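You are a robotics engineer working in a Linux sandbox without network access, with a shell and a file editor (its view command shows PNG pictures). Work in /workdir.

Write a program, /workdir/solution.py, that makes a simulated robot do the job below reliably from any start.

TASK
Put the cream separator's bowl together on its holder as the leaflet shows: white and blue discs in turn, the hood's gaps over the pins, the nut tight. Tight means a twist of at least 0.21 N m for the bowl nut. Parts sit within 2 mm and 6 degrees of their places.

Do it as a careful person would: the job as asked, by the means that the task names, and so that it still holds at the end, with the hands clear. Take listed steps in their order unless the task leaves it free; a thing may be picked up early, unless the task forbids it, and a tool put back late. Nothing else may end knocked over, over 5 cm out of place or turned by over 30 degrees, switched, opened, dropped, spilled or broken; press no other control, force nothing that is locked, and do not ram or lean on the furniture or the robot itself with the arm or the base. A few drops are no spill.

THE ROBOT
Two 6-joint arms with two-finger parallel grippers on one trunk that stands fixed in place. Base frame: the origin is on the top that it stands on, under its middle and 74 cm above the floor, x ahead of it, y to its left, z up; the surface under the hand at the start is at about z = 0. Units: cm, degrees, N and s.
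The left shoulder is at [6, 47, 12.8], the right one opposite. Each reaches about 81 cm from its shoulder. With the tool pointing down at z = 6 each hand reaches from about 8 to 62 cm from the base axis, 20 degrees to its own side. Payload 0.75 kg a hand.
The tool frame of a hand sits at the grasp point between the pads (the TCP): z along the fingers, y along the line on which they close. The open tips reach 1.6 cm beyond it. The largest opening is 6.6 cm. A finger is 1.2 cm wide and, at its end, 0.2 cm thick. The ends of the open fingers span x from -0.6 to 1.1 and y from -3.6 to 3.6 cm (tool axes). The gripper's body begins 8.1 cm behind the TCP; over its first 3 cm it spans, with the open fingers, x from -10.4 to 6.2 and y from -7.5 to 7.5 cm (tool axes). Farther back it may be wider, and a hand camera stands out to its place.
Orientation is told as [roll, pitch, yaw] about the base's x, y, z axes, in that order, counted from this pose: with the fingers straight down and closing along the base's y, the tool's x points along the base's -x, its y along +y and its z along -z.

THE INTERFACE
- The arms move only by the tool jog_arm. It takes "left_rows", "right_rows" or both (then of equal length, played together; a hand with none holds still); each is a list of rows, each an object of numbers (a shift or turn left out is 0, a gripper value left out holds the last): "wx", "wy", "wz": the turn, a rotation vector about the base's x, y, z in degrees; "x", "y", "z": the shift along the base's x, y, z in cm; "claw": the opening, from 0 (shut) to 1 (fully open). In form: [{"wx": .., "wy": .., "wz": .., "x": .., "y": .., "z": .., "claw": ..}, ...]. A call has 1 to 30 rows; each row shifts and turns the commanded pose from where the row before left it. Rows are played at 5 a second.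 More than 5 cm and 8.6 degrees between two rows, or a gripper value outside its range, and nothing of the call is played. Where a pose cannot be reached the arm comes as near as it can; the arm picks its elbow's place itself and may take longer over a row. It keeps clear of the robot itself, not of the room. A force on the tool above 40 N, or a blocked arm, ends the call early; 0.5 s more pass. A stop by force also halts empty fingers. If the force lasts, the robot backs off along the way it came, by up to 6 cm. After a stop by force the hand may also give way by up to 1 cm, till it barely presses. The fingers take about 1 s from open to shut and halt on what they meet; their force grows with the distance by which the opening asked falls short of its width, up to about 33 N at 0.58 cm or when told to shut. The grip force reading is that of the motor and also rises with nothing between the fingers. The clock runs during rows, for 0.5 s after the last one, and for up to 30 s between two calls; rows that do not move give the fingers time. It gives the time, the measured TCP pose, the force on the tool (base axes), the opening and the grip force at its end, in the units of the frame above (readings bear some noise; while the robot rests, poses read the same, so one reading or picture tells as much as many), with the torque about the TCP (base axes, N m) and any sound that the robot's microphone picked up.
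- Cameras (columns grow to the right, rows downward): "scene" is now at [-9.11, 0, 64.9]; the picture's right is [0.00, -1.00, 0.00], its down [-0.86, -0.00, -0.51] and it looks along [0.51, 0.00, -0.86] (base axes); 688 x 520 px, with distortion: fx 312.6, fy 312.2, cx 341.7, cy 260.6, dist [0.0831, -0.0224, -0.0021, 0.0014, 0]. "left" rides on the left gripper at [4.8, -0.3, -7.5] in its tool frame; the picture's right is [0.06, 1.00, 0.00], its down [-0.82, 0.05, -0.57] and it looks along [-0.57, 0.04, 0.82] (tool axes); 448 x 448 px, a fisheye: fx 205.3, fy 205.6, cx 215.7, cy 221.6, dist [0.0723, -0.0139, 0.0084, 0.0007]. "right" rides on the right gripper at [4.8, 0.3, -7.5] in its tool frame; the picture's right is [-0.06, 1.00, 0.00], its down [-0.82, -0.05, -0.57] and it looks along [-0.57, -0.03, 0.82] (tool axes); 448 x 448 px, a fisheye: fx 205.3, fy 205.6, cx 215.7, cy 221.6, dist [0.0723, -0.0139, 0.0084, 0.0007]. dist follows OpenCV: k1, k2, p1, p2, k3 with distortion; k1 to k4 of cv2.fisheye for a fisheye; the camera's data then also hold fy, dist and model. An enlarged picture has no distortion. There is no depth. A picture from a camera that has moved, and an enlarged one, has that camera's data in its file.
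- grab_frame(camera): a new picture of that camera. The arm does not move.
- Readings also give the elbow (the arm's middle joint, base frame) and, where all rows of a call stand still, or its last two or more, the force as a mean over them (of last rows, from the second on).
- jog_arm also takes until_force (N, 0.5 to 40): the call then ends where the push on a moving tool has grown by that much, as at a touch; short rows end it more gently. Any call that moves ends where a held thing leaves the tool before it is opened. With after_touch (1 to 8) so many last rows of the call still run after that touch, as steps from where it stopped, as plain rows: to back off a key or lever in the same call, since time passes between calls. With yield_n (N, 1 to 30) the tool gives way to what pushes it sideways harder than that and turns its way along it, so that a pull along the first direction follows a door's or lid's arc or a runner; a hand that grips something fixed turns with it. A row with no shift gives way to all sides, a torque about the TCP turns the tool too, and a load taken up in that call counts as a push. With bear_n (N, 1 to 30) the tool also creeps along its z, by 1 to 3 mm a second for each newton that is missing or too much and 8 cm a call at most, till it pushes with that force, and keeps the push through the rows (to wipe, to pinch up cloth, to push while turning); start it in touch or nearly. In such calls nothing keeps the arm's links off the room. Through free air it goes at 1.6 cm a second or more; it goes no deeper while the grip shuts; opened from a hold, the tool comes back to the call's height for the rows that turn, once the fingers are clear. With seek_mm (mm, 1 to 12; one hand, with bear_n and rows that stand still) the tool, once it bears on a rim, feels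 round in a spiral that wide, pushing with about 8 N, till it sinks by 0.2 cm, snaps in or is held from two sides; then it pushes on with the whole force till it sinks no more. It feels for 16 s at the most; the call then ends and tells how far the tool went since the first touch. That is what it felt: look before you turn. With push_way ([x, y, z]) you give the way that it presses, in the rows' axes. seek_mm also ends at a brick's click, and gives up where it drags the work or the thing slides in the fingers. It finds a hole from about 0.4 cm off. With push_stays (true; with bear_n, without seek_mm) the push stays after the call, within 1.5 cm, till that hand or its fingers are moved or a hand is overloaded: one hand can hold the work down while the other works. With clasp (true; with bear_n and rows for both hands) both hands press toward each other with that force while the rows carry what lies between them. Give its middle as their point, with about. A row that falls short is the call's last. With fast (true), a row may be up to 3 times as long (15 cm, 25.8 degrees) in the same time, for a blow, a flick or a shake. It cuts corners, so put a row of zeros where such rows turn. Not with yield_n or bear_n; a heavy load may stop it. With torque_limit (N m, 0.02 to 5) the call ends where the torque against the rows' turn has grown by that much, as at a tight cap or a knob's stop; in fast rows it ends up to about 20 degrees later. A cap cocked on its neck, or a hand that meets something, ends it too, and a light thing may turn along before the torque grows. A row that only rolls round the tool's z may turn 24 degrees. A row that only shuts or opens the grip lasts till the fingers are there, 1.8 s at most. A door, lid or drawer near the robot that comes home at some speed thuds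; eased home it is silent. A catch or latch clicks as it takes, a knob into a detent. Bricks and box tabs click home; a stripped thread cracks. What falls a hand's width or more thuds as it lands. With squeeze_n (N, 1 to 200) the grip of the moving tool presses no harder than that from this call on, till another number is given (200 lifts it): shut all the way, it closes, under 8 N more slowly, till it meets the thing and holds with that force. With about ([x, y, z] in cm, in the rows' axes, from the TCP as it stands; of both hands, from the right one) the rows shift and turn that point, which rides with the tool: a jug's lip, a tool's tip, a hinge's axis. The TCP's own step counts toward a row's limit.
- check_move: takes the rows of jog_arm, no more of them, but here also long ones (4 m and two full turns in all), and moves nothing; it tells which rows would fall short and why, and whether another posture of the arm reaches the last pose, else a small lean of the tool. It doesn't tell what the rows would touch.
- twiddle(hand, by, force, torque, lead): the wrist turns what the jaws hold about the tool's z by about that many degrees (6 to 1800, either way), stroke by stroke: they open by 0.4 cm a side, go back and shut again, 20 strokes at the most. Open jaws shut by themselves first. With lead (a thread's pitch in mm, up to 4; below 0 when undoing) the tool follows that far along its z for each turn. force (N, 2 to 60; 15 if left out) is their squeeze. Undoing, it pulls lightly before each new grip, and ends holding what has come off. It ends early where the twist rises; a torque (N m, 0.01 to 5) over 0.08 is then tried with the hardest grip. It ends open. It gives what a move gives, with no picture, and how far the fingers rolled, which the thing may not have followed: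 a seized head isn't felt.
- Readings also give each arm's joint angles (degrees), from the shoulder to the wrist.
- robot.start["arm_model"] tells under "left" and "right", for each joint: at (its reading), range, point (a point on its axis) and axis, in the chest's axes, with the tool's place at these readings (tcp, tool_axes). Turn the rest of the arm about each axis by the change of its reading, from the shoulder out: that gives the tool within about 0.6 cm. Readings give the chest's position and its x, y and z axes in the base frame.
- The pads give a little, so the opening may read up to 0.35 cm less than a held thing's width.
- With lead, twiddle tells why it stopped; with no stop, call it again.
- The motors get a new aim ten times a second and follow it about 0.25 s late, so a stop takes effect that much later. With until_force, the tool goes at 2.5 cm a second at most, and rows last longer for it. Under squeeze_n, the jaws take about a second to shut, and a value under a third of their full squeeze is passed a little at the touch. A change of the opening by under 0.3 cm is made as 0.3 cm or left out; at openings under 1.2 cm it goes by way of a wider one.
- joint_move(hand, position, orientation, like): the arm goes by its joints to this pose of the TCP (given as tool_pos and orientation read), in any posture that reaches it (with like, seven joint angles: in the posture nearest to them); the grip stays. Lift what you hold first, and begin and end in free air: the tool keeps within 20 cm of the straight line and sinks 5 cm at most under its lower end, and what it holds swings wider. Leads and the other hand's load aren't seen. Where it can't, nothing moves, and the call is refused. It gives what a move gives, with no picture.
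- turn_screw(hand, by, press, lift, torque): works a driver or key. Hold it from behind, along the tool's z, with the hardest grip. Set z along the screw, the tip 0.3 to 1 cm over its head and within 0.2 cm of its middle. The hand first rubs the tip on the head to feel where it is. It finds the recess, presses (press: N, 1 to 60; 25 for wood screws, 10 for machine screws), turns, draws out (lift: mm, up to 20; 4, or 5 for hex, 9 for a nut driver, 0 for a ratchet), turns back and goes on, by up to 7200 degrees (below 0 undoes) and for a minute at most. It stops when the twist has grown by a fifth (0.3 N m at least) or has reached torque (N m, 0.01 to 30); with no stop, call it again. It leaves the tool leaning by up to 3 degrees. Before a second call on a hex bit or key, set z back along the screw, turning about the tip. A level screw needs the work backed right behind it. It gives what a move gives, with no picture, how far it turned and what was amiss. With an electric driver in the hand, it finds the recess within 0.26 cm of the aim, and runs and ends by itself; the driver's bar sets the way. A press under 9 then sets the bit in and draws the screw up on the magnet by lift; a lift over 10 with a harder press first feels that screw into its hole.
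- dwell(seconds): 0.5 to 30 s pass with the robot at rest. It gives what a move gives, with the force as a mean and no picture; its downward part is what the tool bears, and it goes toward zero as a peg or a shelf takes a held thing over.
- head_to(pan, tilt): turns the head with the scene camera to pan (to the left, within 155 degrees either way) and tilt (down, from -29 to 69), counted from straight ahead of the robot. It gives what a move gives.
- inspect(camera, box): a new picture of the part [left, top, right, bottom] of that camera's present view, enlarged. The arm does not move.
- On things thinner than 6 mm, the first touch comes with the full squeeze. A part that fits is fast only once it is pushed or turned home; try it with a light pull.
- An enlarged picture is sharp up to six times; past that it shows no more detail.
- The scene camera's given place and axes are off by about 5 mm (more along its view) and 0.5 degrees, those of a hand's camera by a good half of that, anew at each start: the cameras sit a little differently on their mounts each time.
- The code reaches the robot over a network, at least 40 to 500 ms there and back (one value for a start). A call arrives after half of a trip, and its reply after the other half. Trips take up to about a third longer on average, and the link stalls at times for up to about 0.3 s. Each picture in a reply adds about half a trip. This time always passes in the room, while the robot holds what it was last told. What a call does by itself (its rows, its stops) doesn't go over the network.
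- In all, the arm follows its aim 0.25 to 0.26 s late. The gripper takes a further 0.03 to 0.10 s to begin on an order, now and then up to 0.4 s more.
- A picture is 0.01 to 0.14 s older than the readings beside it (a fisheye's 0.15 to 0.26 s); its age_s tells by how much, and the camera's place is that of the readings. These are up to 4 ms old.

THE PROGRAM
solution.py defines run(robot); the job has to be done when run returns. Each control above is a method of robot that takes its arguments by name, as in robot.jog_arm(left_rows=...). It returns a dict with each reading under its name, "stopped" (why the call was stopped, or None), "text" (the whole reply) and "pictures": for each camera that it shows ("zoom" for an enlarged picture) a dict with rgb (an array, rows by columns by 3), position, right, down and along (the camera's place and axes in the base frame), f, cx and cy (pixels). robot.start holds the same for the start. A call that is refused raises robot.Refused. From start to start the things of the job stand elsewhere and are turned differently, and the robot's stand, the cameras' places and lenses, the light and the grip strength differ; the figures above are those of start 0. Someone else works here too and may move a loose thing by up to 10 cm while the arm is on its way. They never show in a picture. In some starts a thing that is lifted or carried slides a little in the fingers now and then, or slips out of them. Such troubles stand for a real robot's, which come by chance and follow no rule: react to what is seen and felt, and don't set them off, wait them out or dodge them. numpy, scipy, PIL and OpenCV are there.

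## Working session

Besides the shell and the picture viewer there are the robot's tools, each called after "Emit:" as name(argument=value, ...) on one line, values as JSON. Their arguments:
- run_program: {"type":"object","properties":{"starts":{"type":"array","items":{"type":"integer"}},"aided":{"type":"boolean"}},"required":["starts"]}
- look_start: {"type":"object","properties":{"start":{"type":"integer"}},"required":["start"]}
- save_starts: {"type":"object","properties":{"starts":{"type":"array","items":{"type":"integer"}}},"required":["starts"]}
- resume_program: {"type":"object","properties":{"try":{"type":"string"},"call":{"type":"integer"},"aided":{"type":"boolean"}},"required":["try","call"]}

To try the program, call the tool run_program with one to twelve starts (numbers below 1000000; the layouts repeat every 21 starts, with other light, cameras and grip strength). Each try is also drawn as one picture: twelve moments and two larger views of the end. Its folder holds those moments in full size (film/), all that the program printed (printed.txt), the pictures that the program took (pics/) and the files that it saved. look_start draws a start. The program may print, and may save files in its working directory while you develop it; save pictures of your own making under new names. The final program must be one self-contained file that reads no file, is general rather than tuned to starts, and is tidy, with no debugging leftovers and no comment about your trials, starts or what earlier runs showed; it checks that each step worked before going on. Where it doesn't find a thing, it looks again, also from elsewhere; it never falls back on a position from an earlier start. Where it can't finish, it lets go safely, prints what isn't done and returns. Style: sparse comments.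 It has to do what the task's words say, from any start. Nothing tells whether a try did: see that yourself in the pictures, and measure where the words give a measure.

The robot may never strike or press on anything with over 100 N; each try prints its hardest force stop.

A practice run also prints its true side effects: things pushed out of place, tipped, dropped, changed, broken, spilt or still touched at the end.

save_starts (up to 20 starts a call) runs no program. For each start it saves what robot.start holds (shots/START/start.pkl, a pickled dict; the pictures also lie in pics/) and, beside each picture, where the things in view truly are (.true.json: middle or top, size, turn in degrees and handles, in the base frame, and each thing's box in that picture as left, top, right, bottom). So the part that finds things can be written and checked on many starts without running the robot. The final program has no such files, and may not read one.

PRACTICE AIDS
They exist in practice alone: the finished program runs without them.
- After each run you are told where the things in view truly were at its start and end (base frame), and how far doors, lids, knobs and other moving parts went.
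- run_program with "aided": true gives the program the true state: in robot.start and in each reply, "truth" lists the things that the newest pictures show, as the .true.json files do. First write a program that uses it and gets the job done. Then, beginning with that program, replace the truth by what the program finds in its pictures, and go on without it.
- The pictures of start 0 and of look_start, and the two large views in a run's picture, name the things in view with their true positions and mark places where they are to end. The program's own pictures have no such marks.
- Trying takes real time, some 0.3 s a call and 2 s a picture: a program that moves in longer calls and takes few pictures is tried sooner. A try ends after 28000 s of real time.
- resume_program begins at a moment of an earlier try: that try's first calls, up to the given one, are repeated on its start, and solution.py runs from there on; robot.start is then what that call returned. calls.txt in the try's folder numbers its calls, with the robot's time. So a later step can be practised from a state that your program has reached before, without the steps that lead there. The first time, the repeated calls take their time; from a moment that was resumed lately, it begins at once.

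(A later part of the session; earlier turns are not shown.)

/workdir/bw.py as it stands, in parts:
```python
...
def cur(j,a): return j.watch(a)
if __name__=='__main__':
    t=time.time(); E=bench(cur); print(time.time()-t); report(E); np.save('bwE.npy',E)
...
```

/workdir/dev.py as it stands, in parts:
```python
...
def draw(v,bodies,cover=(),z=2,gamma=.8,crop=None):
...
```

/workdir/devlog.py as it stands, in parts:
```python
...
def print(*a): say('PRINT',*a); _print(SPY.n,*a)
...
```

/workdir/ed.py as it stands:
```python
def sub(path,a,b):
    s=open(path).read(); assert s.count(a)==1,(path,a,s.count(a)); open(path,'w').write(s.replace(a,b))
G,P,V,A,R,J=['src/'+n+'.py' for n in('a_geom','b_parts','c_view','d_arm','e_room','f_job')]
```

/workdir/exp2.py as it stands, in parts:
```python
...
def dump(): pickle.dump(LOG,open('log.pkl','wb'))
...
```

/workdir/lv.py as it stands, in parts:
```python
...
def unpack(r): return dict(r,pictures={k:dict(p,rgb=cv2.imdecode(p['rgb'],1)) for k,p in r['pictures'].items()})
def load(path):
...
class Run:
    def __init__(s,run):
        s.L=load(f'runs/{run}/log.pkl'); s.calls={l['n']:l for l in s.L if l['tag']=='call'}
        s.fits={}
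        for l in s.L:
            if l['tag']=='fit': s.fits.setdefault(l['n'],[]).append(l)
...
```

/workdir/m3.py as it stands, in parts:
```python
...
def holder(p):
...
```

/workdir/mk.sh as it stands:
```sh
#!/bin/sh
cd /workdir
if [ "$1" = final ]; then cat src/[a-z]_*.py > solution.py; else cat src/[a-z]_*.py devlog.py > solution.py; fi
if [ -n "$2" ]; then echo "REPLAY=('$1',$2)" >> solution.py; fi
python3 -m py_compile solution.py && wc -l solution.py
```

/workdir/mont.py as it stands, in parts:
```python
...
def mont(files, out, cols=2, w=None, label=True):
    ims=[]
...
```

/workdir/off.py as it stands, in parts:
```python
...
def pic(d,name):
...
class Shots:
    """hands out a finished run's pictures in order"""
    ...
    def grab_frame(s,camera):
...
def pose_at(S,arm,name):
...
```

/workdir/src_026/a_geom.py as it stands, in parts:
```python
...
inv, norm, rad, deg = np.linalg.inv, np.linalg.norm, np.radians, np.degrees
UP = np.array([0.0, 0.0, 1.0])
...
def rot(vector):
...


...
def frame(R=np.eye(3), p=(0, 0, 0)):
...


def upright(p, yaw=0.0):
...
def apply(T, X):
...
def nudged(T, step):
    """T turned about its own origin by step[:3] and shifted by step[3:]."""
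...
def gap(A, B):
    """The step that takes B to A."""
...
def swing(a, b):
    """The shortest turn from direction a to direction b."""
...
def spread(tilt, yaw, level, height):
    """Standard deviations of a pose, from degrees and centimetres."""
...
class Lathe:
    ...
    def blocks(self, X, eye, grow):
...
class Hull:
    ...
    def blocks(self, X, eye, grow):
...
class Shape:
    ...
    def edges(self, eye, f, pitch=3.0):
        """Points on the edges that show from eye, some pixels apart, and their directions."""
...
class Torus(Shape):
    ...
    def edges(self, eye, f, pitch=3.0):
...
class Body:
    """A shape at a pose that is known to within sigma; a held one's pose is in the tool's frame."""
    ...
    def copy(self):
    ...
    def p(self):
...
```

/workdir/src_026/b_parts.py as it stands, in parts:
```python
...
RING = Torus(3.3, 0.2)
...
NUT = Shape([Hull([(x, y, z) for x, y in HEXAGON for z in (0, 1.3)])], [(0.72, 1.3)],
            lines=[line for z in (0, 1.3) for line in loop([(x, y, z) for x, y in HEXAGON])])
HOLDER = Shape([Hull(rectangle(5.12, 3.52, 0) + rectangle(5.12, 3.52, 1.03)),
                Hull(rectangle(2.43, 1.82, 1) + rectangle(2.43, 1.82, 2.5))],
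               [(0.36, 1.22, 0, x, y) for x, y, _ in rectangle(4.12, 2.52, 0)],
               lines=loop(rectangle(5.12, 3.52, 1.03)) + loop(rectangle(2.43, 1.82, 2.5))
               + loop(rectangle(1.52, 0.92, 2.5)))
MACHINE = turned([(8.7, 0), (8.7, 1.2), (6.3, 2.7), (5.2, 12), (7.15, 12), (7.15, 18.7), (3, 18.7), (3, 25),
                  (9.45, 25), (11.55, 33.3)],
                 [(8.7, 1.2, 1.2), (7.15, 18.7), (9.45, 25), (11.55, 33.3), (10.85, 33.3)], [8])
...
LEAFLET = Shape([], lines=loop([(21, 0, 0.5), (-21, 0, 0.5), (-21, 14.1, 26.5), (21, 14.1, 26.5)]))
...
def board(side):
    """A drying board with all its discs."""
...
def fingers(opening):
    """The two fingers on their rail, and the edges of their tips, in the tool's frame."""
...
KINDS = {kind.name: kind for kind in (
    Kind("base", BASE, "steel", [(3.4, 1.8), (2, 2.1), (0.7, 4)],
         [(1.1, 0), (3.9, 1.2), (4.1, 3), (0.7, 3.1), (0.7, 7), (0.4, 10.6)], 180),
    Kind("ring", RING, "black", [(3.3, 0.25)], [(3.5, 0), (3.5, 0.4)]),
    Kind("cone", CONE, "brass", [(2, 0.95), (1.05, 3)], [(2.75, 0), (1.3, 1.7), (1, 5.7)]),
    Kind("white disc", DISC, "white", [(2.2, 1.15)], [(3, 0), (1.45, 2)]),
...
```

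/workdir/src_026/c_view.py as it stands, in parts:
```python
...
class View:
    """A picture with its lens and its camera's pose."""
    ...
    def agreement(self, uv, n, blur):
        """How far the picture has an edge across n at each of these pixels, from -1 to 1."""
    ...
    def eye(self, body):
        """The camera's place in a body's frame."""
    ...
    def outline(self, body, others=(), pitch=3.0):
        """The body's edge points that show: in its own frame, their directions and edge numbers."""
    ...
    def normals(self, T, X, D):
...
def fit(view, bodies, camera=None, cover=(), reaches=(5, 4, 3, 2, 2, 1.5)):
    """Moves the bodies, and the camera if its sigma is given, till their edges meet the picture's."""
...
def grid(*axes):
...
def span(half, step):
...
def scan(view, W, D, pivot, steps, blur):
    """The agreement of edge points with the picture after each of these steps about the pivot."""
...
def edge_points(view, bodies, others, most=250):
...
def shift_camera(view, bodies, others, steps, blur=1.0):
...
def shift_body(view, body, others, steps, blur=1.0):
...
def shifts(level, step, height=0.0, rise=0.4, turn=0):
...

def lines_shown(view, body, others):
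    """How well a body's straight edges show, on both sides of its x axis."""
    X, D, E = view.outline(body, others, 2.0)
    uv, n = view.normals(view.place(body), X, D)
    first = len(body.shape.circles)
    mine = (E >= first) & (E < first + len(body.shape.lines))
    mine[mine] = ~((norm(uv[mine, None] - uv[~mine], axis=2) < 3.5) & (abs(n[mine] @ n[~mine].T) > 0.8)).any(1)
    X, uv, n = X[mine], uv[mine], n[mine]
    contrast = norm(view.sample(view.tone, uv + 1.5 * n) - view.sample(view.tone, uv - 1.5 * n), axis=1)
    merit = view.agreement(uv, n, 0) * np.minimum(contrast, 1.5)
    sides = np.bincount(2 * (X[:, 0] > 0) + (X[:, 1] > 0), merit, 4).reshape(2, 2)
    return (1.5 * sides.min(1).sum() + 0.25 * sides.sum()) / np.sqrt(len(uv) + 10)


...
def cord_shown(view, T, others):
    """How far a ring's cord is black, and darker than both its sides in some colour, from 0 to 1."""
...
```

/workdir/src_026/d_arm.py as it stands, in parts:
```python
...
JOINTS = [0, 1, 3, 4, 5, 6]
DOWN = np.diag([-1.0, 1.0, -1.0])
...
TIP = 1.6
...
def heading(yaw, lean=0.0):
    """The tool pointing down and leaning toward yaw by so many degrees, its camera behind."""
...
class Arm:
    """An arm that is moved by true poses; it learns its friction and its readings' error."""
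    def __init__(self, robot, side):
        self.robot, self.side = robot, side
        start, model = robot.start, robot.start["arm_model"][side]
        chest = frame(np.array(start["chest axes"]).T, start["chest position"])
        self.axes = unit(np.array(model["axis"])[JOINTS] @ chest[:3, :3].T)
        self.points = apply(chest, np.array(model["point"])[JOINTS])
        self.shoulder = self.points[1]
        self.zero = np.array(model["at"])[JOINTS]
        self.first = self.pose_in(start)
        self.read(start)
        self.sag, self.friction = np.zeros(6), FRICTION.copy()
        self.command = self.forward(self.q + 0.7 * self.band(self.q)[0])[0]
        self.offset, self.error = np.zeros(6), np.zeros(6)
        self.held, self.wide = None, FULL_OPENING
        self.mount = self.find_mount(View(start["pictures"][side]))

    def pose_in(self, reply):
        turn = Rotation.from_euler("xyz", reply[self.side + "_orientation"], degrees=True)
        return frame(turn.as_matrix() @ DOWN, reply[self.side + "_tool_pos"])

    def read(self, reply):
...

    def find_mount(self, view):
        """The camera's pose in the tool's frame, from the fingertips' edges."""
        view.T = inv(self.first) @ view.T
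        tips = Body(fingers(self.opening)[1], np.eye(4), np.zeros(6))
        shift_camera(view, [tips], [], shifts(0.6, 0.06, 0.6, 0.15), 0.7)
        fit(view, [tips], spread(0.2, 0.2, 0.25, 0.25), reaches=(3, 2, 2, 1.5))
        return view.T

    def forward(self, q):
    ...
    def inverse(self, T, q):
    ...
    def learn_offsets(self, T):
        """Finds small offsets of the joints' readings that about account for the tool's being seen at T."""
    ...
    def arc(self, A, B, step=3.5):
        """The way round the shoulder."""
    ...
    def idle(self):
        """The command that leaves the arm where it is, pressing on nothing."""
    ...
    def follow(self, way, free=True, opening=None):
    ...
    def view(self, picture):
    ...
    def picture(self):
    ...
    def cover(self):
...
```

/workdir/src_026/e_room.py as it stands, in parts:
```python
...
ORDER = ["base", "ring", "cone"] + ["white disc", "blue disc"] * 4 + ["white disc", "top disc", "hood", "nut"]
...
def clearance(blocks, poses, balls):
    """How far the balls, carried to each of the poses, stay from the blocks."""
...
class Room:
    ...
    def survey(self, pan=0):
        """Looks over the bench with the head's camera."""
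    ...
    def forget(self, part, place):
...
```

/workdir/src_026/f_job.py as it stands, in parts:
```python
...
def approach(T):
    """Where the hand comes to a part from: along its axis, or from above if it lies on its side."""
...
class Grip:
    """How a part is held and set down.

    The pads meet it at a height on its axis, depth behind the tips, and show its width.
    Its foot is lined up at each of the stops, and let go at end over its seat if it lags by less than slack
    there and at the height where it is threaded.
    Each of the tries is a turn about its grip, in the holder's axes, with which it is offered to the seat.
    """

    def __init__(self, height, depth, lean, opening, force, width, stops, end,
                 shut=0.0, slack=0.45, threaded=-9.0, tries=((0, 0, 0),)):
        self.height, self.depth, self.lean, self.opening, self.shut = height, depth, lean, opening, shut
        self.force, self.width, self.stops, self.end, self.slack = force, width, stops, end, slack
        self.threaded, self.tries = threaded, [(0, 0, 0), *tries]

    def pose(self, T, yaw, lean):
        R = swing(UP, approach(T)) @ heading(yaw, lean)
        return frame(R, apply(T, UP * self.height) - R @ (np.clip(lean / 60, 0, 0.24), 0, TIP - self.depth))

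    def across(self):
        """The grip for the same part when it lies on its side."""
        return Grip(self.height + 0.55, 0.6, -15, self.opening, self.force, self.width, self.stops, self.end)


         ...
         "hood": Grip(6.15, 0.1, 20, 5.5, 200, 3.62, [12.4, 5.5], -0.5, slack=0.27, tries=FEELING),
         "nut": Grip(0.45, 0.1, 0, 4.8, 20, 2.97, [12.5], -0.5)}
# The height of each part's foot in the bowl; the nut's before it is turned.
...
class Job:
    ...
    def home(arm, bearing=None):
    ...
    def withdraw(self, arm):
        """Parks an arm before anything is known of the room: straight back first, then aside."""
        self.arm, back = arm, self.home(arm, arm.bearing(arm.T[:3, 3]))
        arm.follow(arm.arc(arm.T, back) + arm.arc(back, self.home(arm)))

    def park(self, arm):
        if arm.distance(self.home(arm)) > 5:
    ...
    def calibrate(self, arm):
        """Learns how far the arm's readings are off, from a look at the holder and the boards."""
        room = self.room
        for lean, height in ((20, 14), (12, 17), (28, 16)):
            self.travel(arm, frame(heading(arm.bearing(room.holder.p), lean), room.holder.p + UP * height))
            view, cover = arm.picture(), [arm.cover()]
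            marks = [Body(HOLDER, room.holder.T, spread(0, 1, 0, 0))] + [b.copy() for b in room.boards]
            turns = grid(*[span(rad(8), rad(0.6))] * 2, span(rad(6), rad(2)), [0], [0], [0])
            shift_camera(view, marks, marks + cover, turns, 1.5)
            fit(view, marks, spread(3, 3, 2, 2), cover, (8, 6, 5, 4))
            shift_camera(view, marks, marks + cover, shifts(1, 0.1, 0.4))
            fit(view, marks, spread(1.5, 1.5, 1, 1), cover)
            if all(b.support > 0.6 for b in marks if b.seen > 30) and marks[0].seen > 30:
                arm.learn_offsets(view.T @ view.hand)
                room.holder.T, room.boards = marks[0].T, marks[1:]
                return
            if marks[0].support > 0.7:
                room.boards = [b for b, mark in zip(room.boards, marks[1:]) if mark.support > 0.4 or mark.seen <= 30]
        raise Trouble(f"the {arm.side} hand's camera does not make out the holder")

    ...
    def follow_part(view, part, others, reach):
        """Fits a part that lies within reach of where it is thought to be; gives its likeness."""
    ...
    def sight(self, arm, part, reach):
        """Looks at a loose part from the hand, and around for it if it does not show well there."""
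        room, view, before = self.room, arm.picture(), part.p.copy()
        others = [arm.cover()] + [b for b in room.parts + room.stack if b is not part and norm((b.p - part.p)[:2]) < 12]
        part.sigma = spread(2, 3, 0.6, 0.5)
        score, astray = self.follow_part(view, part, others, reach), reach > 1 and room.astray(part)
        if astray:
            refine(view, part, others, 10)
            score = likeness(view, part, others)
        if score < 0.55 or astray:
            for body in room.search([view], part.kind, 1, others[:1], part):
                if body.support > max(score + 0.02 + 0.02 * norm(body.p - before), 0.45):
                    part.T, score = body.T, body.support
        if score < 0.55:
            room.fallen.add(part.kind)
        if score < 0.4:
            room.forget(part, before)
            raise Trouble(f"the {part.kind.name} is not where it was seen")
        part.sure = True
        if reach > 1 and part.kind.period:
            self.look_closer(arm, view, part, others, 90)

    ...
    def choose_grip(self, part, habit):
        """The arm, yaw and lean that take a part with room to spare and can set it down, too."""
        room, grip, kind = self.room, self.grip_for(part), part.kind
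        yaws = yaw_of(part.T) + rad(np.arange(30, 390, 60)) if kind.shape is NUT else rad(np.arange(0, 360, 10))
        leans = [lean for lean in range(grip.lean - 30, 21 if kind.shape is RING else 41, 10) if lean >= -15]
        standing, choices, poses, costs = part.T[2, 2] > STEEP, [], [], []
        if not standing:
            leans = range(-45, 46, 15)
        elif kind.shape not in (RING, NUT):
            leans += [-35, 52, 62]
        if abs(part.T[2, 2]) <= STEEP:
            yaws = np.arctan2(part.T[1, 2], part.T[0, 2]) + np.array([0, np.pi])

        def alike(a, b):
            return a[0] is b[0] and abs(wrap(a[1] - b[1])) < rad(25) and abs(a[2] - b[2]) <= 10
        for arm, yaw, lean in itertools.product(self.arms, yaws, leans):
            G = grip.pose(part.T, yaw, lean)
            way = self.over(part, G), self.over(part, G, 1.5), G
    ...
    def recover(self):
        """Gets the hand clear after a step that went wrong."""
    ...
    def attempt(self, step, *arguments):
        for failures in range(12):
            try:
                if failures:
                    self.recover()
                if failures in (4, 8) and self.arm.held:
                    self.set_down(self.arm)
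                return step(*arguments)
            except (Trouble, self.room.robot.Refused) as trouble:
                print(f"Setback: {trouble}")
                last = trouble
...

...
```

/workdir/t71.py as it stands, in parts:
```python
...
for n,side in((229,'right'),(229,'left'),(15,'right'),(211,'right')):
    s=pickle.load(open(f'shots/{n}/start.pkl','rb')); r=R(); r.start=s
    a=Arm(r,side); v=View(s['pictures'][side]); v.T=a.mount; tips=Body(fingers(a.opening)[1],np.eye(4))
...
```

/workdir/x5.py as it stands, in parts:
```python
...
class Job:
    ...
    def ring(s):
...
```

```bash
cd /workdir; cat > mc.py <<'EOF'
from lv import *
import off
data={}
for d in sorted(glob.glob('runs/0[12][0-9]_start*')):
    run=d[5:]; n=int(run.split('start')[1])
    if n in data or int(run[:3]) not in(16,17,20,22,25) or not os.path.exists(d+'/log.pkl'): continue
    L=load(d+'/log.pkl'); s=unpack(L[0]['r']); last=s; pics={k:[s['pictures'][k]] for k in('left','right')}
    for l in L:
        if l['tag']!='call': continue
        if l['name']=='jog_arm': last=l['r']
        if l['name']=='grab_frame' and l['k']['camera']!='scene':
            k=l['k']['camera']
            if last[k+'_opening']>6.55 and len(pics[k])<7: pics[k].append(unpack(l['r'])['pictures'][k])
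    s['pictures']={k:s['pictures'][k] for k in pics}
    data[n]=(s,pics)
S=off.Shots('026_start229'); data[229]=(S.start,{'right':[S.start['pictures']['right']]+[off.pic(S.d,n) for n in('016_right','018_right')],'left':[S.start['pictures']['left'],off.pic(S.d,'025_left')]})
pickle.dump(data,open('mounts.pkl','wb')); print(len(data),sum(len(p) for s,P in data.values() for p in P.values()))
EOF
export OMP_NUM_THREADS=1; time python3 mc.py
cat > mb.py <<'EOF'
from dev import *
import time
data=pickle.load(open('mounts.pkl','rb'))
class R: pass
def single(v,N):
    v.T=N.copy(); tips=Body(fingers(6.6)[1],np.eye(4))
    shift_camera(v,[tips],[],shifts(.6,.06,.6,.15),.7); fit(v,[tips],spread(.2,.2,.25,.25),reaches=(3,2,2,1.5)); return v.T.copy()
steps=shifts(.9,.06,.9,.15); res=[]
for n,(s,P) in data.items():
    for side in P:
        turn=Rotation.from_euler('xyz',s[side+'_orientation'],degrees=True); N=inv(frame(turn.as_matrix()@DOWN,s[side+'_tool_pos']))@View(P[side][0]).T
        V=[View(p) for p in P[side]]; tips=Body(fingers(6.6)[1],np.eye(4)); one=[single(v,N) for v in V]; sc=[]
        for v in V:
            v.T=N.copy(); sc.append(scan(v,*edge_points(v,[tips],[]),N[:3,3],steps,.7))
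        def joint(idx):
            T=nudged(N,-steps[sum(sc[i] for i in idx).argmax()]); g=[]
            for i in idx:
                V[i].T=T.copy(); fit(V[i],[tips],spread(.2,.2,.25,.25),reaches=(3,2,2,1.5)); g.append(gap(V[i].T,T))
            return nudged(T,np.median(g,axis=0))
        ref=joint(range(len(V)))
        def err(T): return norm((ref@inv(T))[:3,3])
        e1=[err(T) for T in one]; e2=[err(joint([i,(i+1)%len(V)])) for i in range(len(V))]; e3=[err(joint([i,(i+1)%len(V),(i+3)%len(V)])) for i in range(len(V))]
        res.append((e1,e2,e3))
        if max(e1+e2+e3)>.12: print(n,side,np.array(e1),np.array(e2),np.array(e3),gap(ref,N)[3:],flush=True)
for k in range(3):
    e=np.concatenate([r[k] for r in res]); print(k+1,len(e),np.percentile(e,[50,90,99,100]),(e>.2).sum())
EOF
time python3 mb.py
```

```text
51 603
45 right [0.02 0.04 0.02 0.8  0.02 0.02 0.02] [0.02 0.02 0.03 0.02 0.   0.01 0.02] [0.02 0.02 0.02 0.01 0.02 0.02 0.02] [-0.11  0.16 -0.2 ]
229 right [0.83 0.02 0.  ] [0.03 0.01 0.04] [0.08 0.02 0.  ] [-0.17  0.26 -0.19]
1 603 [0.02 0.04 0.09 0.83] 2
2 603 [0.01 0.03 0.06 0.1 ] 0
3 603 [0.01 0.03 0.05 0.08] 0
real	0m14.246s
user	0m8.237s
sys	0m2.994s

real	2m45.629s
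user	2m38.293s
sys	0m7.781s
```

```bash
cd /workdir; cat > cc.py <<'EOF'
from off import *
import lv,dev
part=int(sys.argv[1]); runs={}
for d in sorted(glob.glob('runs/0[12][0-9]_start*')):
    run=d[5:]; n=int(run.split('start')[1])
    if n not in runs and int(run[:3]) in(16,17,20,22,25,26): runs[n]=run
out={}
for n,run in list(runs.items())[part::2]:
    if not os.path.exists(f'shots/{n}/start.pkl'):
        os.makedirs(f'shots/{n}',exist_ok=True); f=open(f'runs/{run}/log.pkl','rb'); pickle.dump(lv.unpack(pickle.load(f)['r']),open(f'shots/{n}/start.pkl','wb'))
    try:
        S=Shots(run); j=Job(S); r=j.room; r.survey(0); P={}
        for arm in j.arms:
            name=[k for k in S.all[3:] if k.endswith(arm.side)][0]; pose_at(S,arm,name)
            P[arm.side]=(pic(S.d,name),arm.T@arm.mount,inv(arm.mount))
        out[n]=dict(run=run,holder=r.holder.T,boards=[(np.sign(b.p[1]-r.holder.p[1]),b.T) for b in r.boards],pics=P,machine=r.machine and r.machine.T,leaflet=r.leaflet and r.leaflet.T,parts=[(b.kind.name,b.T,b.support,b.sure) for b in r.parts])
        print(n,len(r.boards),[(b.kind.name,round(b.support,2)) for b in r.parts if not b.sure],flush=True)
    except Exception as e: print(n,repr(e))
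pickle.dump(out,open(f'cal{part}.pkl','wb'))
EOF
export OMP_NUM_THREADS=1; (python3 cc.py 0 > o1.txt 2>&1 & python3 cc.py 1 > o2.txt 2>&1; wait); cat o1.txt o2.txt | sed 's/np.float64//g' | tr '\n' ';'
```

```text
21 2 [];24 2 [];28 2 [];31 2 [];36 2 [];38 2 [];42 2 [];45 2 [];51 2 [('nut', (0.26))];56 2 [];58 2 [];60 2 [];63 2 [];65 2 [];67 2 [];69 2 [];100 2 [];74 2 [];94 2 [];101 2 [];115 2 [];121 2 [];87 2 [('hood', (0.58))];91 2 [];97 2 [];20 2 [('ring', (0.67))];213 2 [];216 2 [];220 2 [];222 2 [];228 2 [('base', (0.35)), ('ring', (0.63))];23 2 [];25 2 [];30 2 [('nut', (0.37))];32 2 [];37 2 [];39 2 [];44 2 [];49 2 [];52 2 [];57 2 [];59 2 [];61 2 [];64 2 [];66 2 [];68 2 [];70 2 [];73 2 [];79 2 [];95 2 [];105 2 [];116 2 [];86 2 [];89 2 [];93 2 [('nut', (0.38))];99 2 [];211 2 [];214 2 [];218 2 [];221 2 [];224 2 [];229 2 [];
```

```bash
cd /workdir; cat > cb.py <<'EOF'
from dev import *
import time
D={**pickle.load(open('cal0.pkl','rb')),**pickle.load(open('cal1.pkl','rb'))}
turns=grid(*[span(rad(8),rad(.6))]*2,span(rad(6),rad(2)),[0],[0],[0])
def old(view,marks,cover):
    shift_camera(view,marks,marks+cover,turns,1.5)
    fit(view,marks,spread(3,3,2,2),cover,(8,6,5,4))
    shift_camera(view,marks,marks+cover,shifts(1,.1,.4))
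    fit(view,marks,spread(1.5,1.5,1,1),cover)
def orbit(view,steps,p):
    steps=steps.copy(); steps[:,3:]+=np.cross(steps[:,:3],view.T[:3,3]-p); return steps
def new(view,marks,cover):
    holder,*boards=marks; al=marks+cover
    shift_camera(view,[holder],al,grid(*[span(rad(10),rad(.6))]*2,span(rad(8),rad(2)),[0],[0],[0]),1.5)
    shift_camera(view,[holder],al,shifts(1.5,.1,1.5,.5))
    fit(view,[holder],spread(3,3,2,2),cover+boards,(5,4,3,2))
    shift_camera(view,marks,al,orbit(view,grid(*[span(rad(6),rad(.5))]*2,span(rad(4),rad(1)),[0],[0],[0]),holder.p+UP),2.0)
    for b in boards: shift_body(view,b,al,shifts(1.2,.1))
    fit(view,marks,spread(2,2,1,1),cover)
def new2(view,marks,cover):
    holder,*boards=marks; al=marks+cover
    shift_camera(view,marks,al,turns,2.5)
    shift_camera(view,[holder],al,shifts(2,.1,1.5,.5))
    fit(view,[holder],spread(3,3,2,2),cover+boards,(5,4,3,2))
    shift_camera(view,marks,al,orbit(view,grid(*[span(rad(6),rad(.5))]*2,span(rad(4),rad(1)),[0],[0],[0]),holder.p+UP),2.0)
    for b in boards: shift_body(view,b,al,shifts(1.2,.1))
    fit(view,marks,spread(2,2,1,1),cover)
exec(open('cbv.py').read()) if len(sys.argv)>3 else 0
names=sys.argv[2].split(','); rng=np.random.default_rng(0); res={k:[] for k in names}; t0=time.time()
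for n,d in list(D.items())[int(sys.argv[1])::2]:
  for side,(p,T,hand) in d['pics'].items():
    v=View(p); v.hand=hand; cover=[Body(fingers(6.6)[0],np.eye(4),held=True)]; out=[]
    for trial in range(3):
        e=rng.normal(size=6)*spread(1.5,1.5,.7,.5)*(trial>0); sc=1+rng.normal()*.015*(trial>0)
        for k in names:
            v.T=nudged(T,e); marks=[Body(HOLDER,d['holder'].copy(),spread(0,1,0,0))]+[Body(board(s),frame(B[:3,:3],d['holder'][:3,3]+(B[:3,3]-d['holder'][:3,3])*sc),spread(0,1.5,.3,0)) for s,B in d['boards']]
            globals()[k](v,marks,cover); ok=all(b.support>.6 for b in marks if b.seen>30)
            out.append((k,trial,sum(b.support*b.seen for b in marks)/sum(b.seen for b in marks),ok,inv(marks[0].T)@v.T,[(round(float(b.support),2),int(b.seen)) for b in marks]))
    ref=max(out,key=lambda o:o[2])
    for k,trial,sup,ok,C,S in out:
        g=gap(C,ref[4]); res[k].append((n,trial,ok,deg(norm(g[:3])),sup))
        if k!='old' and (not ok or deg(norm(g[:3]))>1): print(n,side,k,trial,ok,'%.1f'%deg(norm(g[:3])),S,ref[5],flush=True)
for k in names:
    r=np.array(res[k]); print(k,len(r),'rejected',(r[:,2]==0).sum(),'unperturbed',(r[r[:,1]==0,2]==0).sum(),'accepted wrong',((r[:,2]==1)&(r[:,3]>1)).sum(),np.percentile(r[r[:,2]==1,3],[50,90,99]),time.time()-t0)
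EOF
export OMP_NUM_THREADS=1; (python3 cb.py 0 old,new,new2 > o1.txt 2>&1 & python3 cb.py 1 old,new,new2 > o2.txt 2>&1; wait); cat o1.txt o2.txt | cut -c1-150 | tail -70
```

```text
58 left new 1 True 1.7 [(0.83, 229), (1.0, 28), (0.82, 192)] [(0.79, 231), (1.0, 25), (0.88, 194)]
79 right new 2 False 0.9 [(0.6, 233), (0.85, 204), (0.78, 59)] [(0.69, 237), (0.81, 202), (0.79, 57)]
79 right new2 2 False 0.9 [(0.6, 233), (0.85, 204), (0.78, 59)] [(0.69, 237), (0.81, 202), (0.79, 57)]
old 186 rejected 31 unperturbed 4 accepted wrong 1 [0.07 0.59 0.92] 277.90832448005676
new 186 rejected 1 unperturbed 0 accepted wrong 1 [0.04 0.5  0.88] 277.908784866333
new2 186 rejected 1 unperturbed 0 accepted wrong 0 [0.04 0.48 0.88] 277.9090256690979
20 left new 0 True 1.1 [(0.67, 239), (1.0, 66), (0.61, 189)] [(0.71, 239), (0.97, 66), (0.81, 186)]
20 left new2 0 True 1.1 [(0.68, 239), (1.0, 66), (0.61, 189)] [(0.71, 239), (0.97, 66), (0.81, 186)]
37 left new 1 True 1.3 [(0.84, 229), (1.0, 23), (0.75, 207)] [(0.83, 235), (1.0, 23), (0.83, 206)]
37 left new2 1 True 1.3 [(0.85, 229), (1.0, 23), (0.75, 207)] [(0.83, 235), (1.0, 23), (0.83, 206)]
44 right new 0 True 1.2 [(0.87, 226), (0.94, 190), (0.88, 58)] [(0.9, 230), (0.95, 184), (0.93, 58)]
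44 right new2 0 True 1.2 [(0.86, 226), (0.94, 190), (0.88, 58)] [(0.9, 230), (0.95, 184), (0.93, 58)]
44 right new 1 True 1.2 [(0.87, 226), (0.94, 190), (0.88, 58)] [(0.9, 230), (0.95, 184), (0.93, 58)]
44 right new 2 True 1.2 [(0.85, 226), (0.93, 190), (0.88, 58)] [(0.9, 230), (0.95, 184), (0.93, 58)]
old 186 rejected 24 unperturbed 3 accepted wrong 1 [0.04 0.47 0.97] 280.00573682785034
new 186 rejected 0 unperturbed 0 accepted wrong 5 [0.03 0.5  1.23] 280.00618958473206
new2 186 rejected 0 unperturbed 0 accepted wrong 3 [0.03 0.46 1.1 ] 280.0064277648926
```

```bash
cd /workdir; cat > e10.py <<'EOF'
from ed import *
sub(A,'''        self.mount = self.find_mount(View(start["pictures"][side]))
''','''        self.mount = self.given_mount = inv(self.first) @ View(start["pictures"][side]).T
        self.tip_views = []
        self.find_mount(start)
''')
sub(A,'''    def find_mount(self, view):
        """The camera's pose in the tool's frame, from the fingertips' edges."""
        view.T = inv(self.first) @ view.T
        tips = Body(fingers(self.opening)[1], np.eye(4), np.zeros(6))
        shift_camera(view, [tips], [], shifts(0.6, 0.06, 0.6, 0.15), 0.7)
        fit(view, [tips], spread(0.2, 0.2, 0.25, 0.25), reaches=(3, 2, 2, 1.5))
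        return view.T
''','''    def find_mount(self, reply=None):
        """Finds the camera's pose in the tool's frame from the fingertips' edges, in one more picture each time."""
        view = View((reply or self.robot.grab_frame(camera=self.side))["pictures"][self.side])
        view.T, tips, steps = self.given_mount, Body(fingers(self.opening)[1], np.eye(4)), shifts(0.9, 0.06, 0.9, 0.15)
        self.tip_views.append((view, tips, scan(view, *edge_points(view, [tips], []), view.T[:3, 3], steps, 0.7)))
        rough = nudged(self.given_mount, -steps[sum(scores for *_, scores in self.tip_views).argmax()])
        for view, tips, _ in self.tip_views:
            view.T = rough
            fit(view, [tips], spread(0.2, 0.2, 0.25, 0.25), reaches=(3, 2, 2, 1.5))
        self.mount = nudged(rough, np.median([gap(view.T, rough) for view, *_ in self.tip_views], axis=0))
''')
sub(J,'''        arm.follow(arm.arc(arm.T, back) + arm.arc(back, self.home(arm)))
''','''        arm.follow(arm.arc(arm.T, back) + arm.arc(back, self.home(arm)))
        arm.find_mount()
''')
sub(J,'''            view, cover = arm.picture(), [arm.cover()]
            marks = [Body(HOLDER, room.holder.T, spread(0, 1, 0, 0))] + [b.copy() for b in room.boards]
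            turns = grid(*[span(rad(8), rad(0.6))] * 2, span(rad(6), rad(2)), [0], [0], [0])
            shift_camera(view, marks, marks + cover, turns, 1.5)
            fit(view, marks, spread(3, 3, 2, 2), cover, (8, 6, 5, 4))
            shift_camera(view, marks, marks + cover, shifts(1, 0.1, 0.4))
            fit(view, marks, spread(1.5, 1.5, 1, 1), cover)
            if all(b.support > 0.6 for b in marks if b.seen > 30) and marks[0].seen > 30:
                arm.learn_offsets(view.T @ view.hand)
                room.holder.T, room.boards = marks[0].T, marks[1:]
                return
            if marks[0].support > 0.7:
                room.boards = [b for b, mark in zip(room.boards, marks[1:]) if mark.support > 0.4 or mark.seen <= 30]
''','''            arm.find_mount()
            view, holder = arm.picture(), Body(HOLDER, room.holder.T, spread(0, 1, 0, 0))
            boards = [b.copy() for b in room.boards]
            place_camera(view, holder, boards, [arm.cover()])
            if holder.seen > 30 and all(b.support > 0.55 for b in (holder, *boards) if b.seen > 30):
                arm.learn_offsets(view.T @ view.hand)
                room.holder.T = holder.T
                room.boards = [new if new.seen > 100 else old for old, new in zip(room.boards, boards)]
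                return
            if holder.support > 0.7:
                room.boards = [old for old, new in zip(room.boards, boards) if new.support > 0.4 or new.seen <= 30]
''')
sub(V,'''def lines_shown(''','''def tips_and_turns(tilt, tilt_step, yaw, yaw_step):
    return grid(*[span(rad(tilt), rad(tilt_step))] * 2, span(rad(yaw), rad(yaw_step)), [0], [0], [0])


def place_camera(view, holder, boards, cover):
    """Finds the pose of a camera that may be some degrees off: by the holder first, then round it by the boards."""
    marks = [holder, *boards]
    shift_camera(view, marks, marks + cover, tips_and_turns(8, 0.6, 6, 2), 2.5)
    shift_camera(view, [holder], marks + cover, shifts(2, 0.1, 1.5, 0.5))
    fit(view, [holder], spread(3, 3, 2, 2), boards + cover, (5, 4, 3, 2))
    orbit = tips_and_turns(6, 0.5, 4, 1)
    orbit[:, 3:] = np.cross(orbit[:, :3], view.T[:3, 3] - holder.p - UP)
    shift_camera(view, marks, marks + cover, orbit, 2.0)
    for body in boards:
        shift_body(view, body, marks + cover, shifts(1.2, 0.1))
    for _ in range(2):
        fit(view, marks, spread(2, 2, 1, 1), cover)


def lines_shown(''')
EOF
python3 e10.py; cat > t76.py <<'EOF'
from off import *
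import dev
S=Shots('026_start20'); j=Job(S); r=j.room; r.survey(0); L,Rr=j.arms
j.travel=lambda arm,T: pose_at(S,arm,'017_right'); fm=Arm.find_mount; Arm.find_mount=lambda s,r=None:0
j.calibrate(Rr); ring=[b for b in r.parts if b.shape is RING][0]; ims=[]
for n,reach in(('135_right',2.5),('141_right',.8),('515_right',2.5),('521_right',.8)):
    pose_at(S,Rr,n); Rr.opening=4.4; v=Rr.picture(); ring.sigma=spread(2,3,.6,.5); c=[Rr.cover()]
    s=j.follow_part(v,ring,c,reach); X,D,_=v.outline(ring,c); print(n,s,ring.p,ring.support,'edges',v.agreement(*v.normals(ring.T,X,D),0).mean(),'cord',cord_shown(v,ring.T,c)); ims.append(draw(v,[ring],c,z=3,gamma=.6,crop=(ring.p,300)))
mont(ims,'pics/a.png',2)
EOF
export OMP_NUM_THREADS=1; python3 t76.py
```

```text
135_right 0.5751646971091882 [ 22.52 -40.53   0.93] 0.7 edges 0.7171298433145598 cord 0.8020370403925577
141_right 0.3482066235604875 [ 22.36 -40.46   1.01] 0.696 edges 0.7286060107815782 cord 0.4779079755147299
515_right 0.5758611265214194 [ 22.42 -40.55   0.97] 0.7666666666666667 edges 0.7099006976223013 cord 0.8111854636150858
521_right 0.6289045144530744 [ 22.33 -40.49   1.08] 0.6935483870967742 edges 0.7367035653908256 cord 0.8536737759908041
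```

View /workdir/pics/a.png

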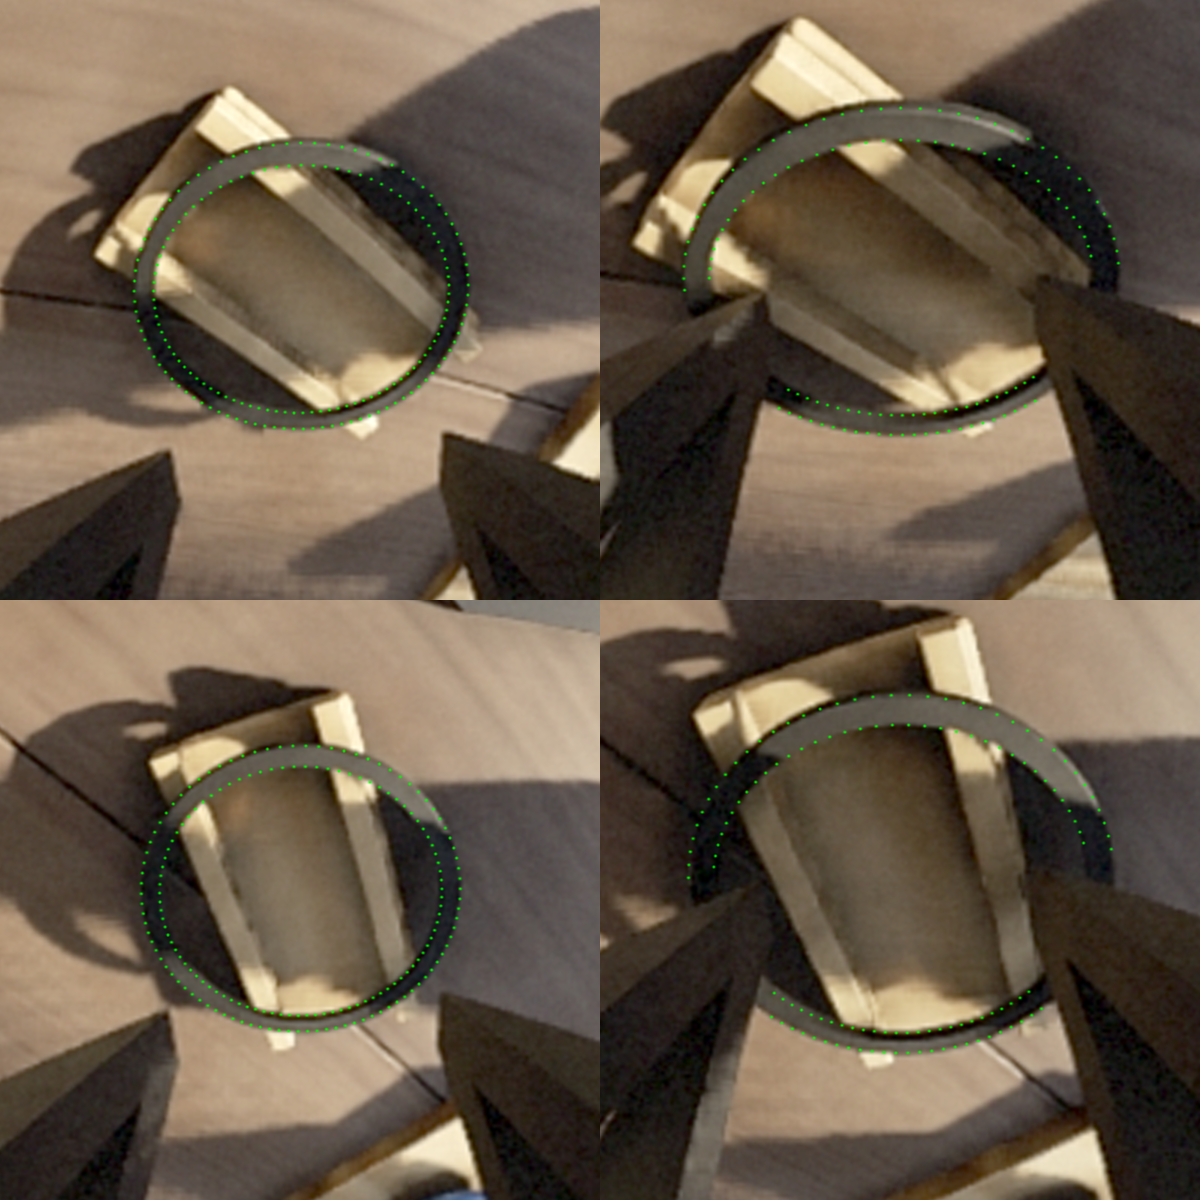

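```bash
cd /workdir; cat > e11.py <<'EOF'
from ed import *
sub(J,'''        if score < 0.4:
            room.forget(part, before)''','''        if score < (0.4 if reach > 1 else 0.25):
            room.forget(part, before)''')
sub(J,'''        for failures in range(12):
            try:
                if failures:
                    self.recover()
                if failures in (4, 8) and self.arm.held:''','''        for failures in range(18):
            try:
                if failures:
                    self.recover()
                if failures % 5 == 4 and self.arm.held:''')
EOF
python3 e11.py; cat > gb.py <<'EOF'
from off import *
import time
D={**pickle.load(open('cal0.pkl','rb')),**pickle.load(open('cal1.pkl','rb'))}
lay={}
for n,d in D.items():
    if all(p[3] for p in d['parts']) and len(d['parts'])==15 and d['machine'] is not None and d['leaflet'] is not None: lay.setdefault(n%21,n)
class S0:
    Refused=KeyError
    def __init__(s,n): s.start=pickle.load(open(f'shots/{n}/start.pkl','rb'))
    def check_move(s,**k): return dict(text='')
def build(n):
    d=D[n]; j=Job(S0(n)); r=j.room
    r.holder=Body(HOLDER,d['holder']); r.machine=Body(MACHINE,d['machine']); r.leaflet=Body(LEAFLET,d['leaflet']); r.boards=[Body(board(s),T) for s,T in d['boards']]
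    for arm in j.arms:
        for W in arm.arc(arm.T,j.home(arm)): arm.q=arm.inverse(W,arm.q)
        arm.command=arm.idle()
    j.park=lambda arm:0
    return j
def parts(n,name):
    out=[]; first=ORDER.index(name)
    for k,T,s,sure in D[n]['parts']:
        if ORDER.index(k)>=first:
            b=Body(KINDS[k].shape,T.copy(),kind=KINDS[k]); b.sure=True; b.tried=[]; out.append(b)
    return out
RANGE=None
def reaches(arm,way):
    q=arm.q; R=np.array(arm.robot.start['arm_model'][arm.side]['range'])[JOINTS]
    for T in way:
        q=arm.inverse(T,q)
        if (q<R[:,0]+1).any() or (q>R[:,1]-1).any() or norm(gap(arm.forward(q)[0],T))>.1: return False
    return True
Arm.reaches=reaches
if __name__=='__main__':
  rng=np.random.default_rng(1); tot={}; t0=time.time(); bad=[]
  for L,n in sorted(lay.items())[int(sys.argv[1])::2]:
    j=build(n); r=j.room
    for name in sys.argv[2].split(','):
        k=0
        for trial in range(300):
            r.parts=parts(n,name); part=[b for b in r.parts if b.kind.name==name][0]; a=rng.uniform(0,7); d=rng.uniform(4,10); yaw=rng.uniform(0,7)
            p=part.p*(1,1,0)+d*np.array([np.cos(a),np.sin(a),0]); part.T=upright(p,yaw); bulk=np.c_[part.kind.bulk,np.zeros(len(part.kind.bulk))]
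            if clearance(r.blocks(part)[1:],[part.T],bulk).min()<0 or abs(p[1])>66 or p[0]<0: continue
            if name=='base': part.T=frame(rot([0,0,0]),p)@upright((0,0,0),yaw)
            try: c=j.choose_grip(part,0); ok=1
            except Trouble: ok=0; bad.append((n,name,part.T)); print(L,n,name,p[:2],'machine %.0f'%norm((p-r.machine.p)[:2]),'shoulder %.0f'%min(norm((p-a.shoulder)[:2]) for a in j.arms),'leaflet',apply(inv(r.leaflet.T),p)[:2],flush=True)
            tot.setdefault(name,[]).append(ok); k+=1
            if k==int(sys.argv[3]): break
  print({k:(len(v),len(v)-sum(v)) for k,v in tot.items()},time.time()-t0,sorted(lay)); pickle.dump(bad,open(f'bad{sys.argv[1]}.pkl','wb'))
EOF
export OMP_NUM_THREADS=1; (python3 gb.py 0 base,cone,hood,nut 8 > o1.txt 2>&1 & python3 gb.py 1 base,cone,hood,nut 8 > o2.txt 2>&1; wait); cat o1.txt o2.txt | cut -c1-150 | tail -80
```

```text
2 65 nut [ 51.58 -44.87] machine 13 shoulder 46 leaflet [ 48.9  -12.17]
11 74 nut [ 46.64 -50.56] machine 14 shoulder 41 leaflet [41.76  0.51]
{'base': (80, 0), 'cone': (80, 0), 'hood': (80, 0), 'nut': (80, 2)} 144.14661240577698 [0, 1, 2, 3, 4, 5, 6, 7, 8, 10, 11, 12, 13, 14, 15, 16, 17, 18,
1 64 nut [ 52.26 -44.02] machine 13 shoulder 46 leaflet [43.08  1.33]
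1 64 nut [ 53.65 -42.52] machine 14 shoulder 48 leaflet [41.62  2.76]
1 64 nut [ 49.64 -45.85] machine 13 shoulder 44 leaflet [44.83 -1.35]
1 64 nut [ 46.37 -48.92] machine 13 shoulder 40 leaflet [47.8  -4.71]
3 24 nut [ 52.62 -37.05] machine 13 shoulder 48 leaflet [53.64 -0.74]
3 24 nut [ 52.75 -33.63] machine 15 shoulder 49 leaflet [50.23 -0.44]
3 24 nut [ 51.87 -33.1 ] machine 16 shoulder 48 leaflet [49.66 -1.3 ]
16 58 nut [ 52.54 -38.73] machine 18 shoulder 47 leaflet [30.45  0.58]
{'base': (72, 0), 'cone': (72, 0), 'hood': (72, 0), 'nut': (72, 8)} 125.00030708312988 [0, 1, 2, 3, 4, 5, 6, 7, 8, 10, 11, 12, 13, 14, 15, 16, 17, 18,
```

```bash
cd /workdir; cat > e12.py <<'EOF'
from ed import *
sub(J,'''        R = swing(UP, approach(T)) @ heading(yaw, lean)
        return frame(R, apply(T, UP * self.height) - R @ (np.clip(lean / 60, 0, 0.24), 0, TIP - self.depth))''','''        R, height = swing(UP, approach(T)) @ heading(yaw, lean), self.height + self.lift * max(abs(lean) - 25, 0)
        return frame(R, apply(T, UP * height) - R @ (np.clip(lean / 60, 0, 0.24), 0, TIP - self.depth))''')
sub(J,'''    The pads meet it at a height on its axis, depth behind the tips, and show its width.
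''','''    The pads meet it at a height on its axis, depth behind the tips, and show its width;
    the height grows by lift for each degree of a steep lean.
''')
sub(J,'''                 shut=0.0, slack=0.45, threaded=-9.0, tries=((0, 0, 0),)):''','''                 shut=0.0, lift=0.0, slack=0.45, threaded=-9.0, tries=((0, 0, 0),)):''')
sub(J,'''        self.threaded, self.tries = threaded, [(0, 0, 0), *tries]''','''        self.lift, self.threaded, self.tries = lift, threaded, [(0, 0, 0), *tries]''')
sub(J,'''Grip(0.45, 0.1, 0, 4.8, 20, 2.97, [12.5], -0.5)''','''Grip(0.45, 0.1, 0, 4.8, 20, 2.97, [12.5], -0.5, lift=0.01)''')
sub(J,'''        elif kind.shape not in (RING, NUT):
            leans += [-35, 52, 62]''','''        elif kind.shape is not RING:
            leans += [-48, -35, 50, 56, 62]''')
EOF
python3 e12.py; export OMP_NUM_THREADS=1; (python3 gb.py 0 nut 30 > o1.txt 2>&1 & python3 gb.py 1 nut 30 > o2.txt 2>&1; wait); cat o1.txt o2.txt | cut -c1-150 | tail -80
```

```text
{'nut': (300, 0)} 66.10186839103699 [0, 1, 2, 3, 4, 5, 6, 7, 8, 10, 11, 12, 13, 14, 15, 16, 17, 18, 19]
1 64 nut [ 51.42 -46.92] machine 11 shoulder 45 leaflet [45.95  0.41]
1 64 nut [ 49.41 -47.49] machine 12 shoulder 43 leaflet [46.46 -1.62]
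1 64 nut [ 53.34 -45.53] machine 12 shoulder 47 leaflet [44.62  2.37]
{'nut': (270, 3)} 60.66173195838928 [0, 1, 2, 3, 4, 5, 6, 7, 8, 10, 11, 12, 13, 14, 15, 16, 17, 18, 19]
```

```bash
cd /workdir; export OMP_NUM_THREADS=1; cat > cbv.py <<'EOF'
def real(view,marks,cover): place_camera(view,marks[0],marks[1:],cover)
EOF
(python3 cb.py 1 real v > o1.txt 2>&1 & (python3 fake.py 3 0; python3 fake.py 10 0; python3 fake.py 2 0.15 1 | tail -4) > o2.txt 2>&1; wait); cat o1.txt o2.txt | cut -c1-170; ./mk.sh
```

```text
20 left real 0 True 1.2 [(0.67, 239), (1.0, 66), (0.61, 189)] [(0.7, 239), (0.97, 66), (0.8, 184)]
44 right real 0 True 1.2 [(0.85, 226), (0.93, 190), (0.88, 58)] [(0.9, 230), (0.95, 184), (0.93, 58)]
real 186 rejected 0 unperturbed 0 accepted wrong 2 [0.01 0.09 0.9 ] 125.68578958511353
   base [25.01 53.81] left twist 0 lean 15 bend 45 roll 0 [-20. -32. 154.   0.  43.   0.]
   ring [ 21.19 -39.65] right twist -6 lean 10 bend 41 roll 7 [ 27. -29. 160.  -1.  39.   7.]
   cone [42.06 40.65] left twist 20 lean 20 bend 35 roll 8 [  5.   1. 127.  12.  34.   8.]
   hood [ 37.95 -27.35] right twist 18 lean 30 bend 43 roll 52 [ 18.   0. 124.  34.  43. -52.]
   nut [ 48.53 -36.24] right twist -125 lean -35 bend 45 roll 76 [ -1.  21. 113.  50.  45.  75.]
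Setback: the nut needs another grip
   nut [ 11.   -18.86] right twist 10 lean 10 bend 36 roll 14 [ 79.  -3. 139.   3.  35. -14.]
3 calls 291 rows 2610 cpu 32
   base [16.55 55.74] left twist 30 lean 5 bend 61 roll 36 [-35. -40. 156.  -3.  60.  36.]
   ring [ 38.93 -37.65] right twist 14 lean 10 bend 40 roll 19 [ 14.   5. 127.   5.  39. -19.]
   cone [36.04 43.1 ] left twist 18 lean 20 bend 32 roll 3 [ -1. -11. 142.  19.  30.  -4.]
   hood [ 45.54 -18.3 ] right twist 24 lean 30 bend 37 roll 46 [ 30.  15. 105.  24.  36. -47.]
   nut [ 14.32 -33.21] right twist 4 lean 10 bend 40 roll 5 [ 58. -30. 162.   1.  38.  -5.]
10 calls 278 rows 2506 cpu 30
Setback: the nut does not show on the spindle
Setback: the nut does not show on the spindle
Setback: the nut does not show on the spindle
2 calls 405 rows 3148 cpu 44
2002 solution.py
```

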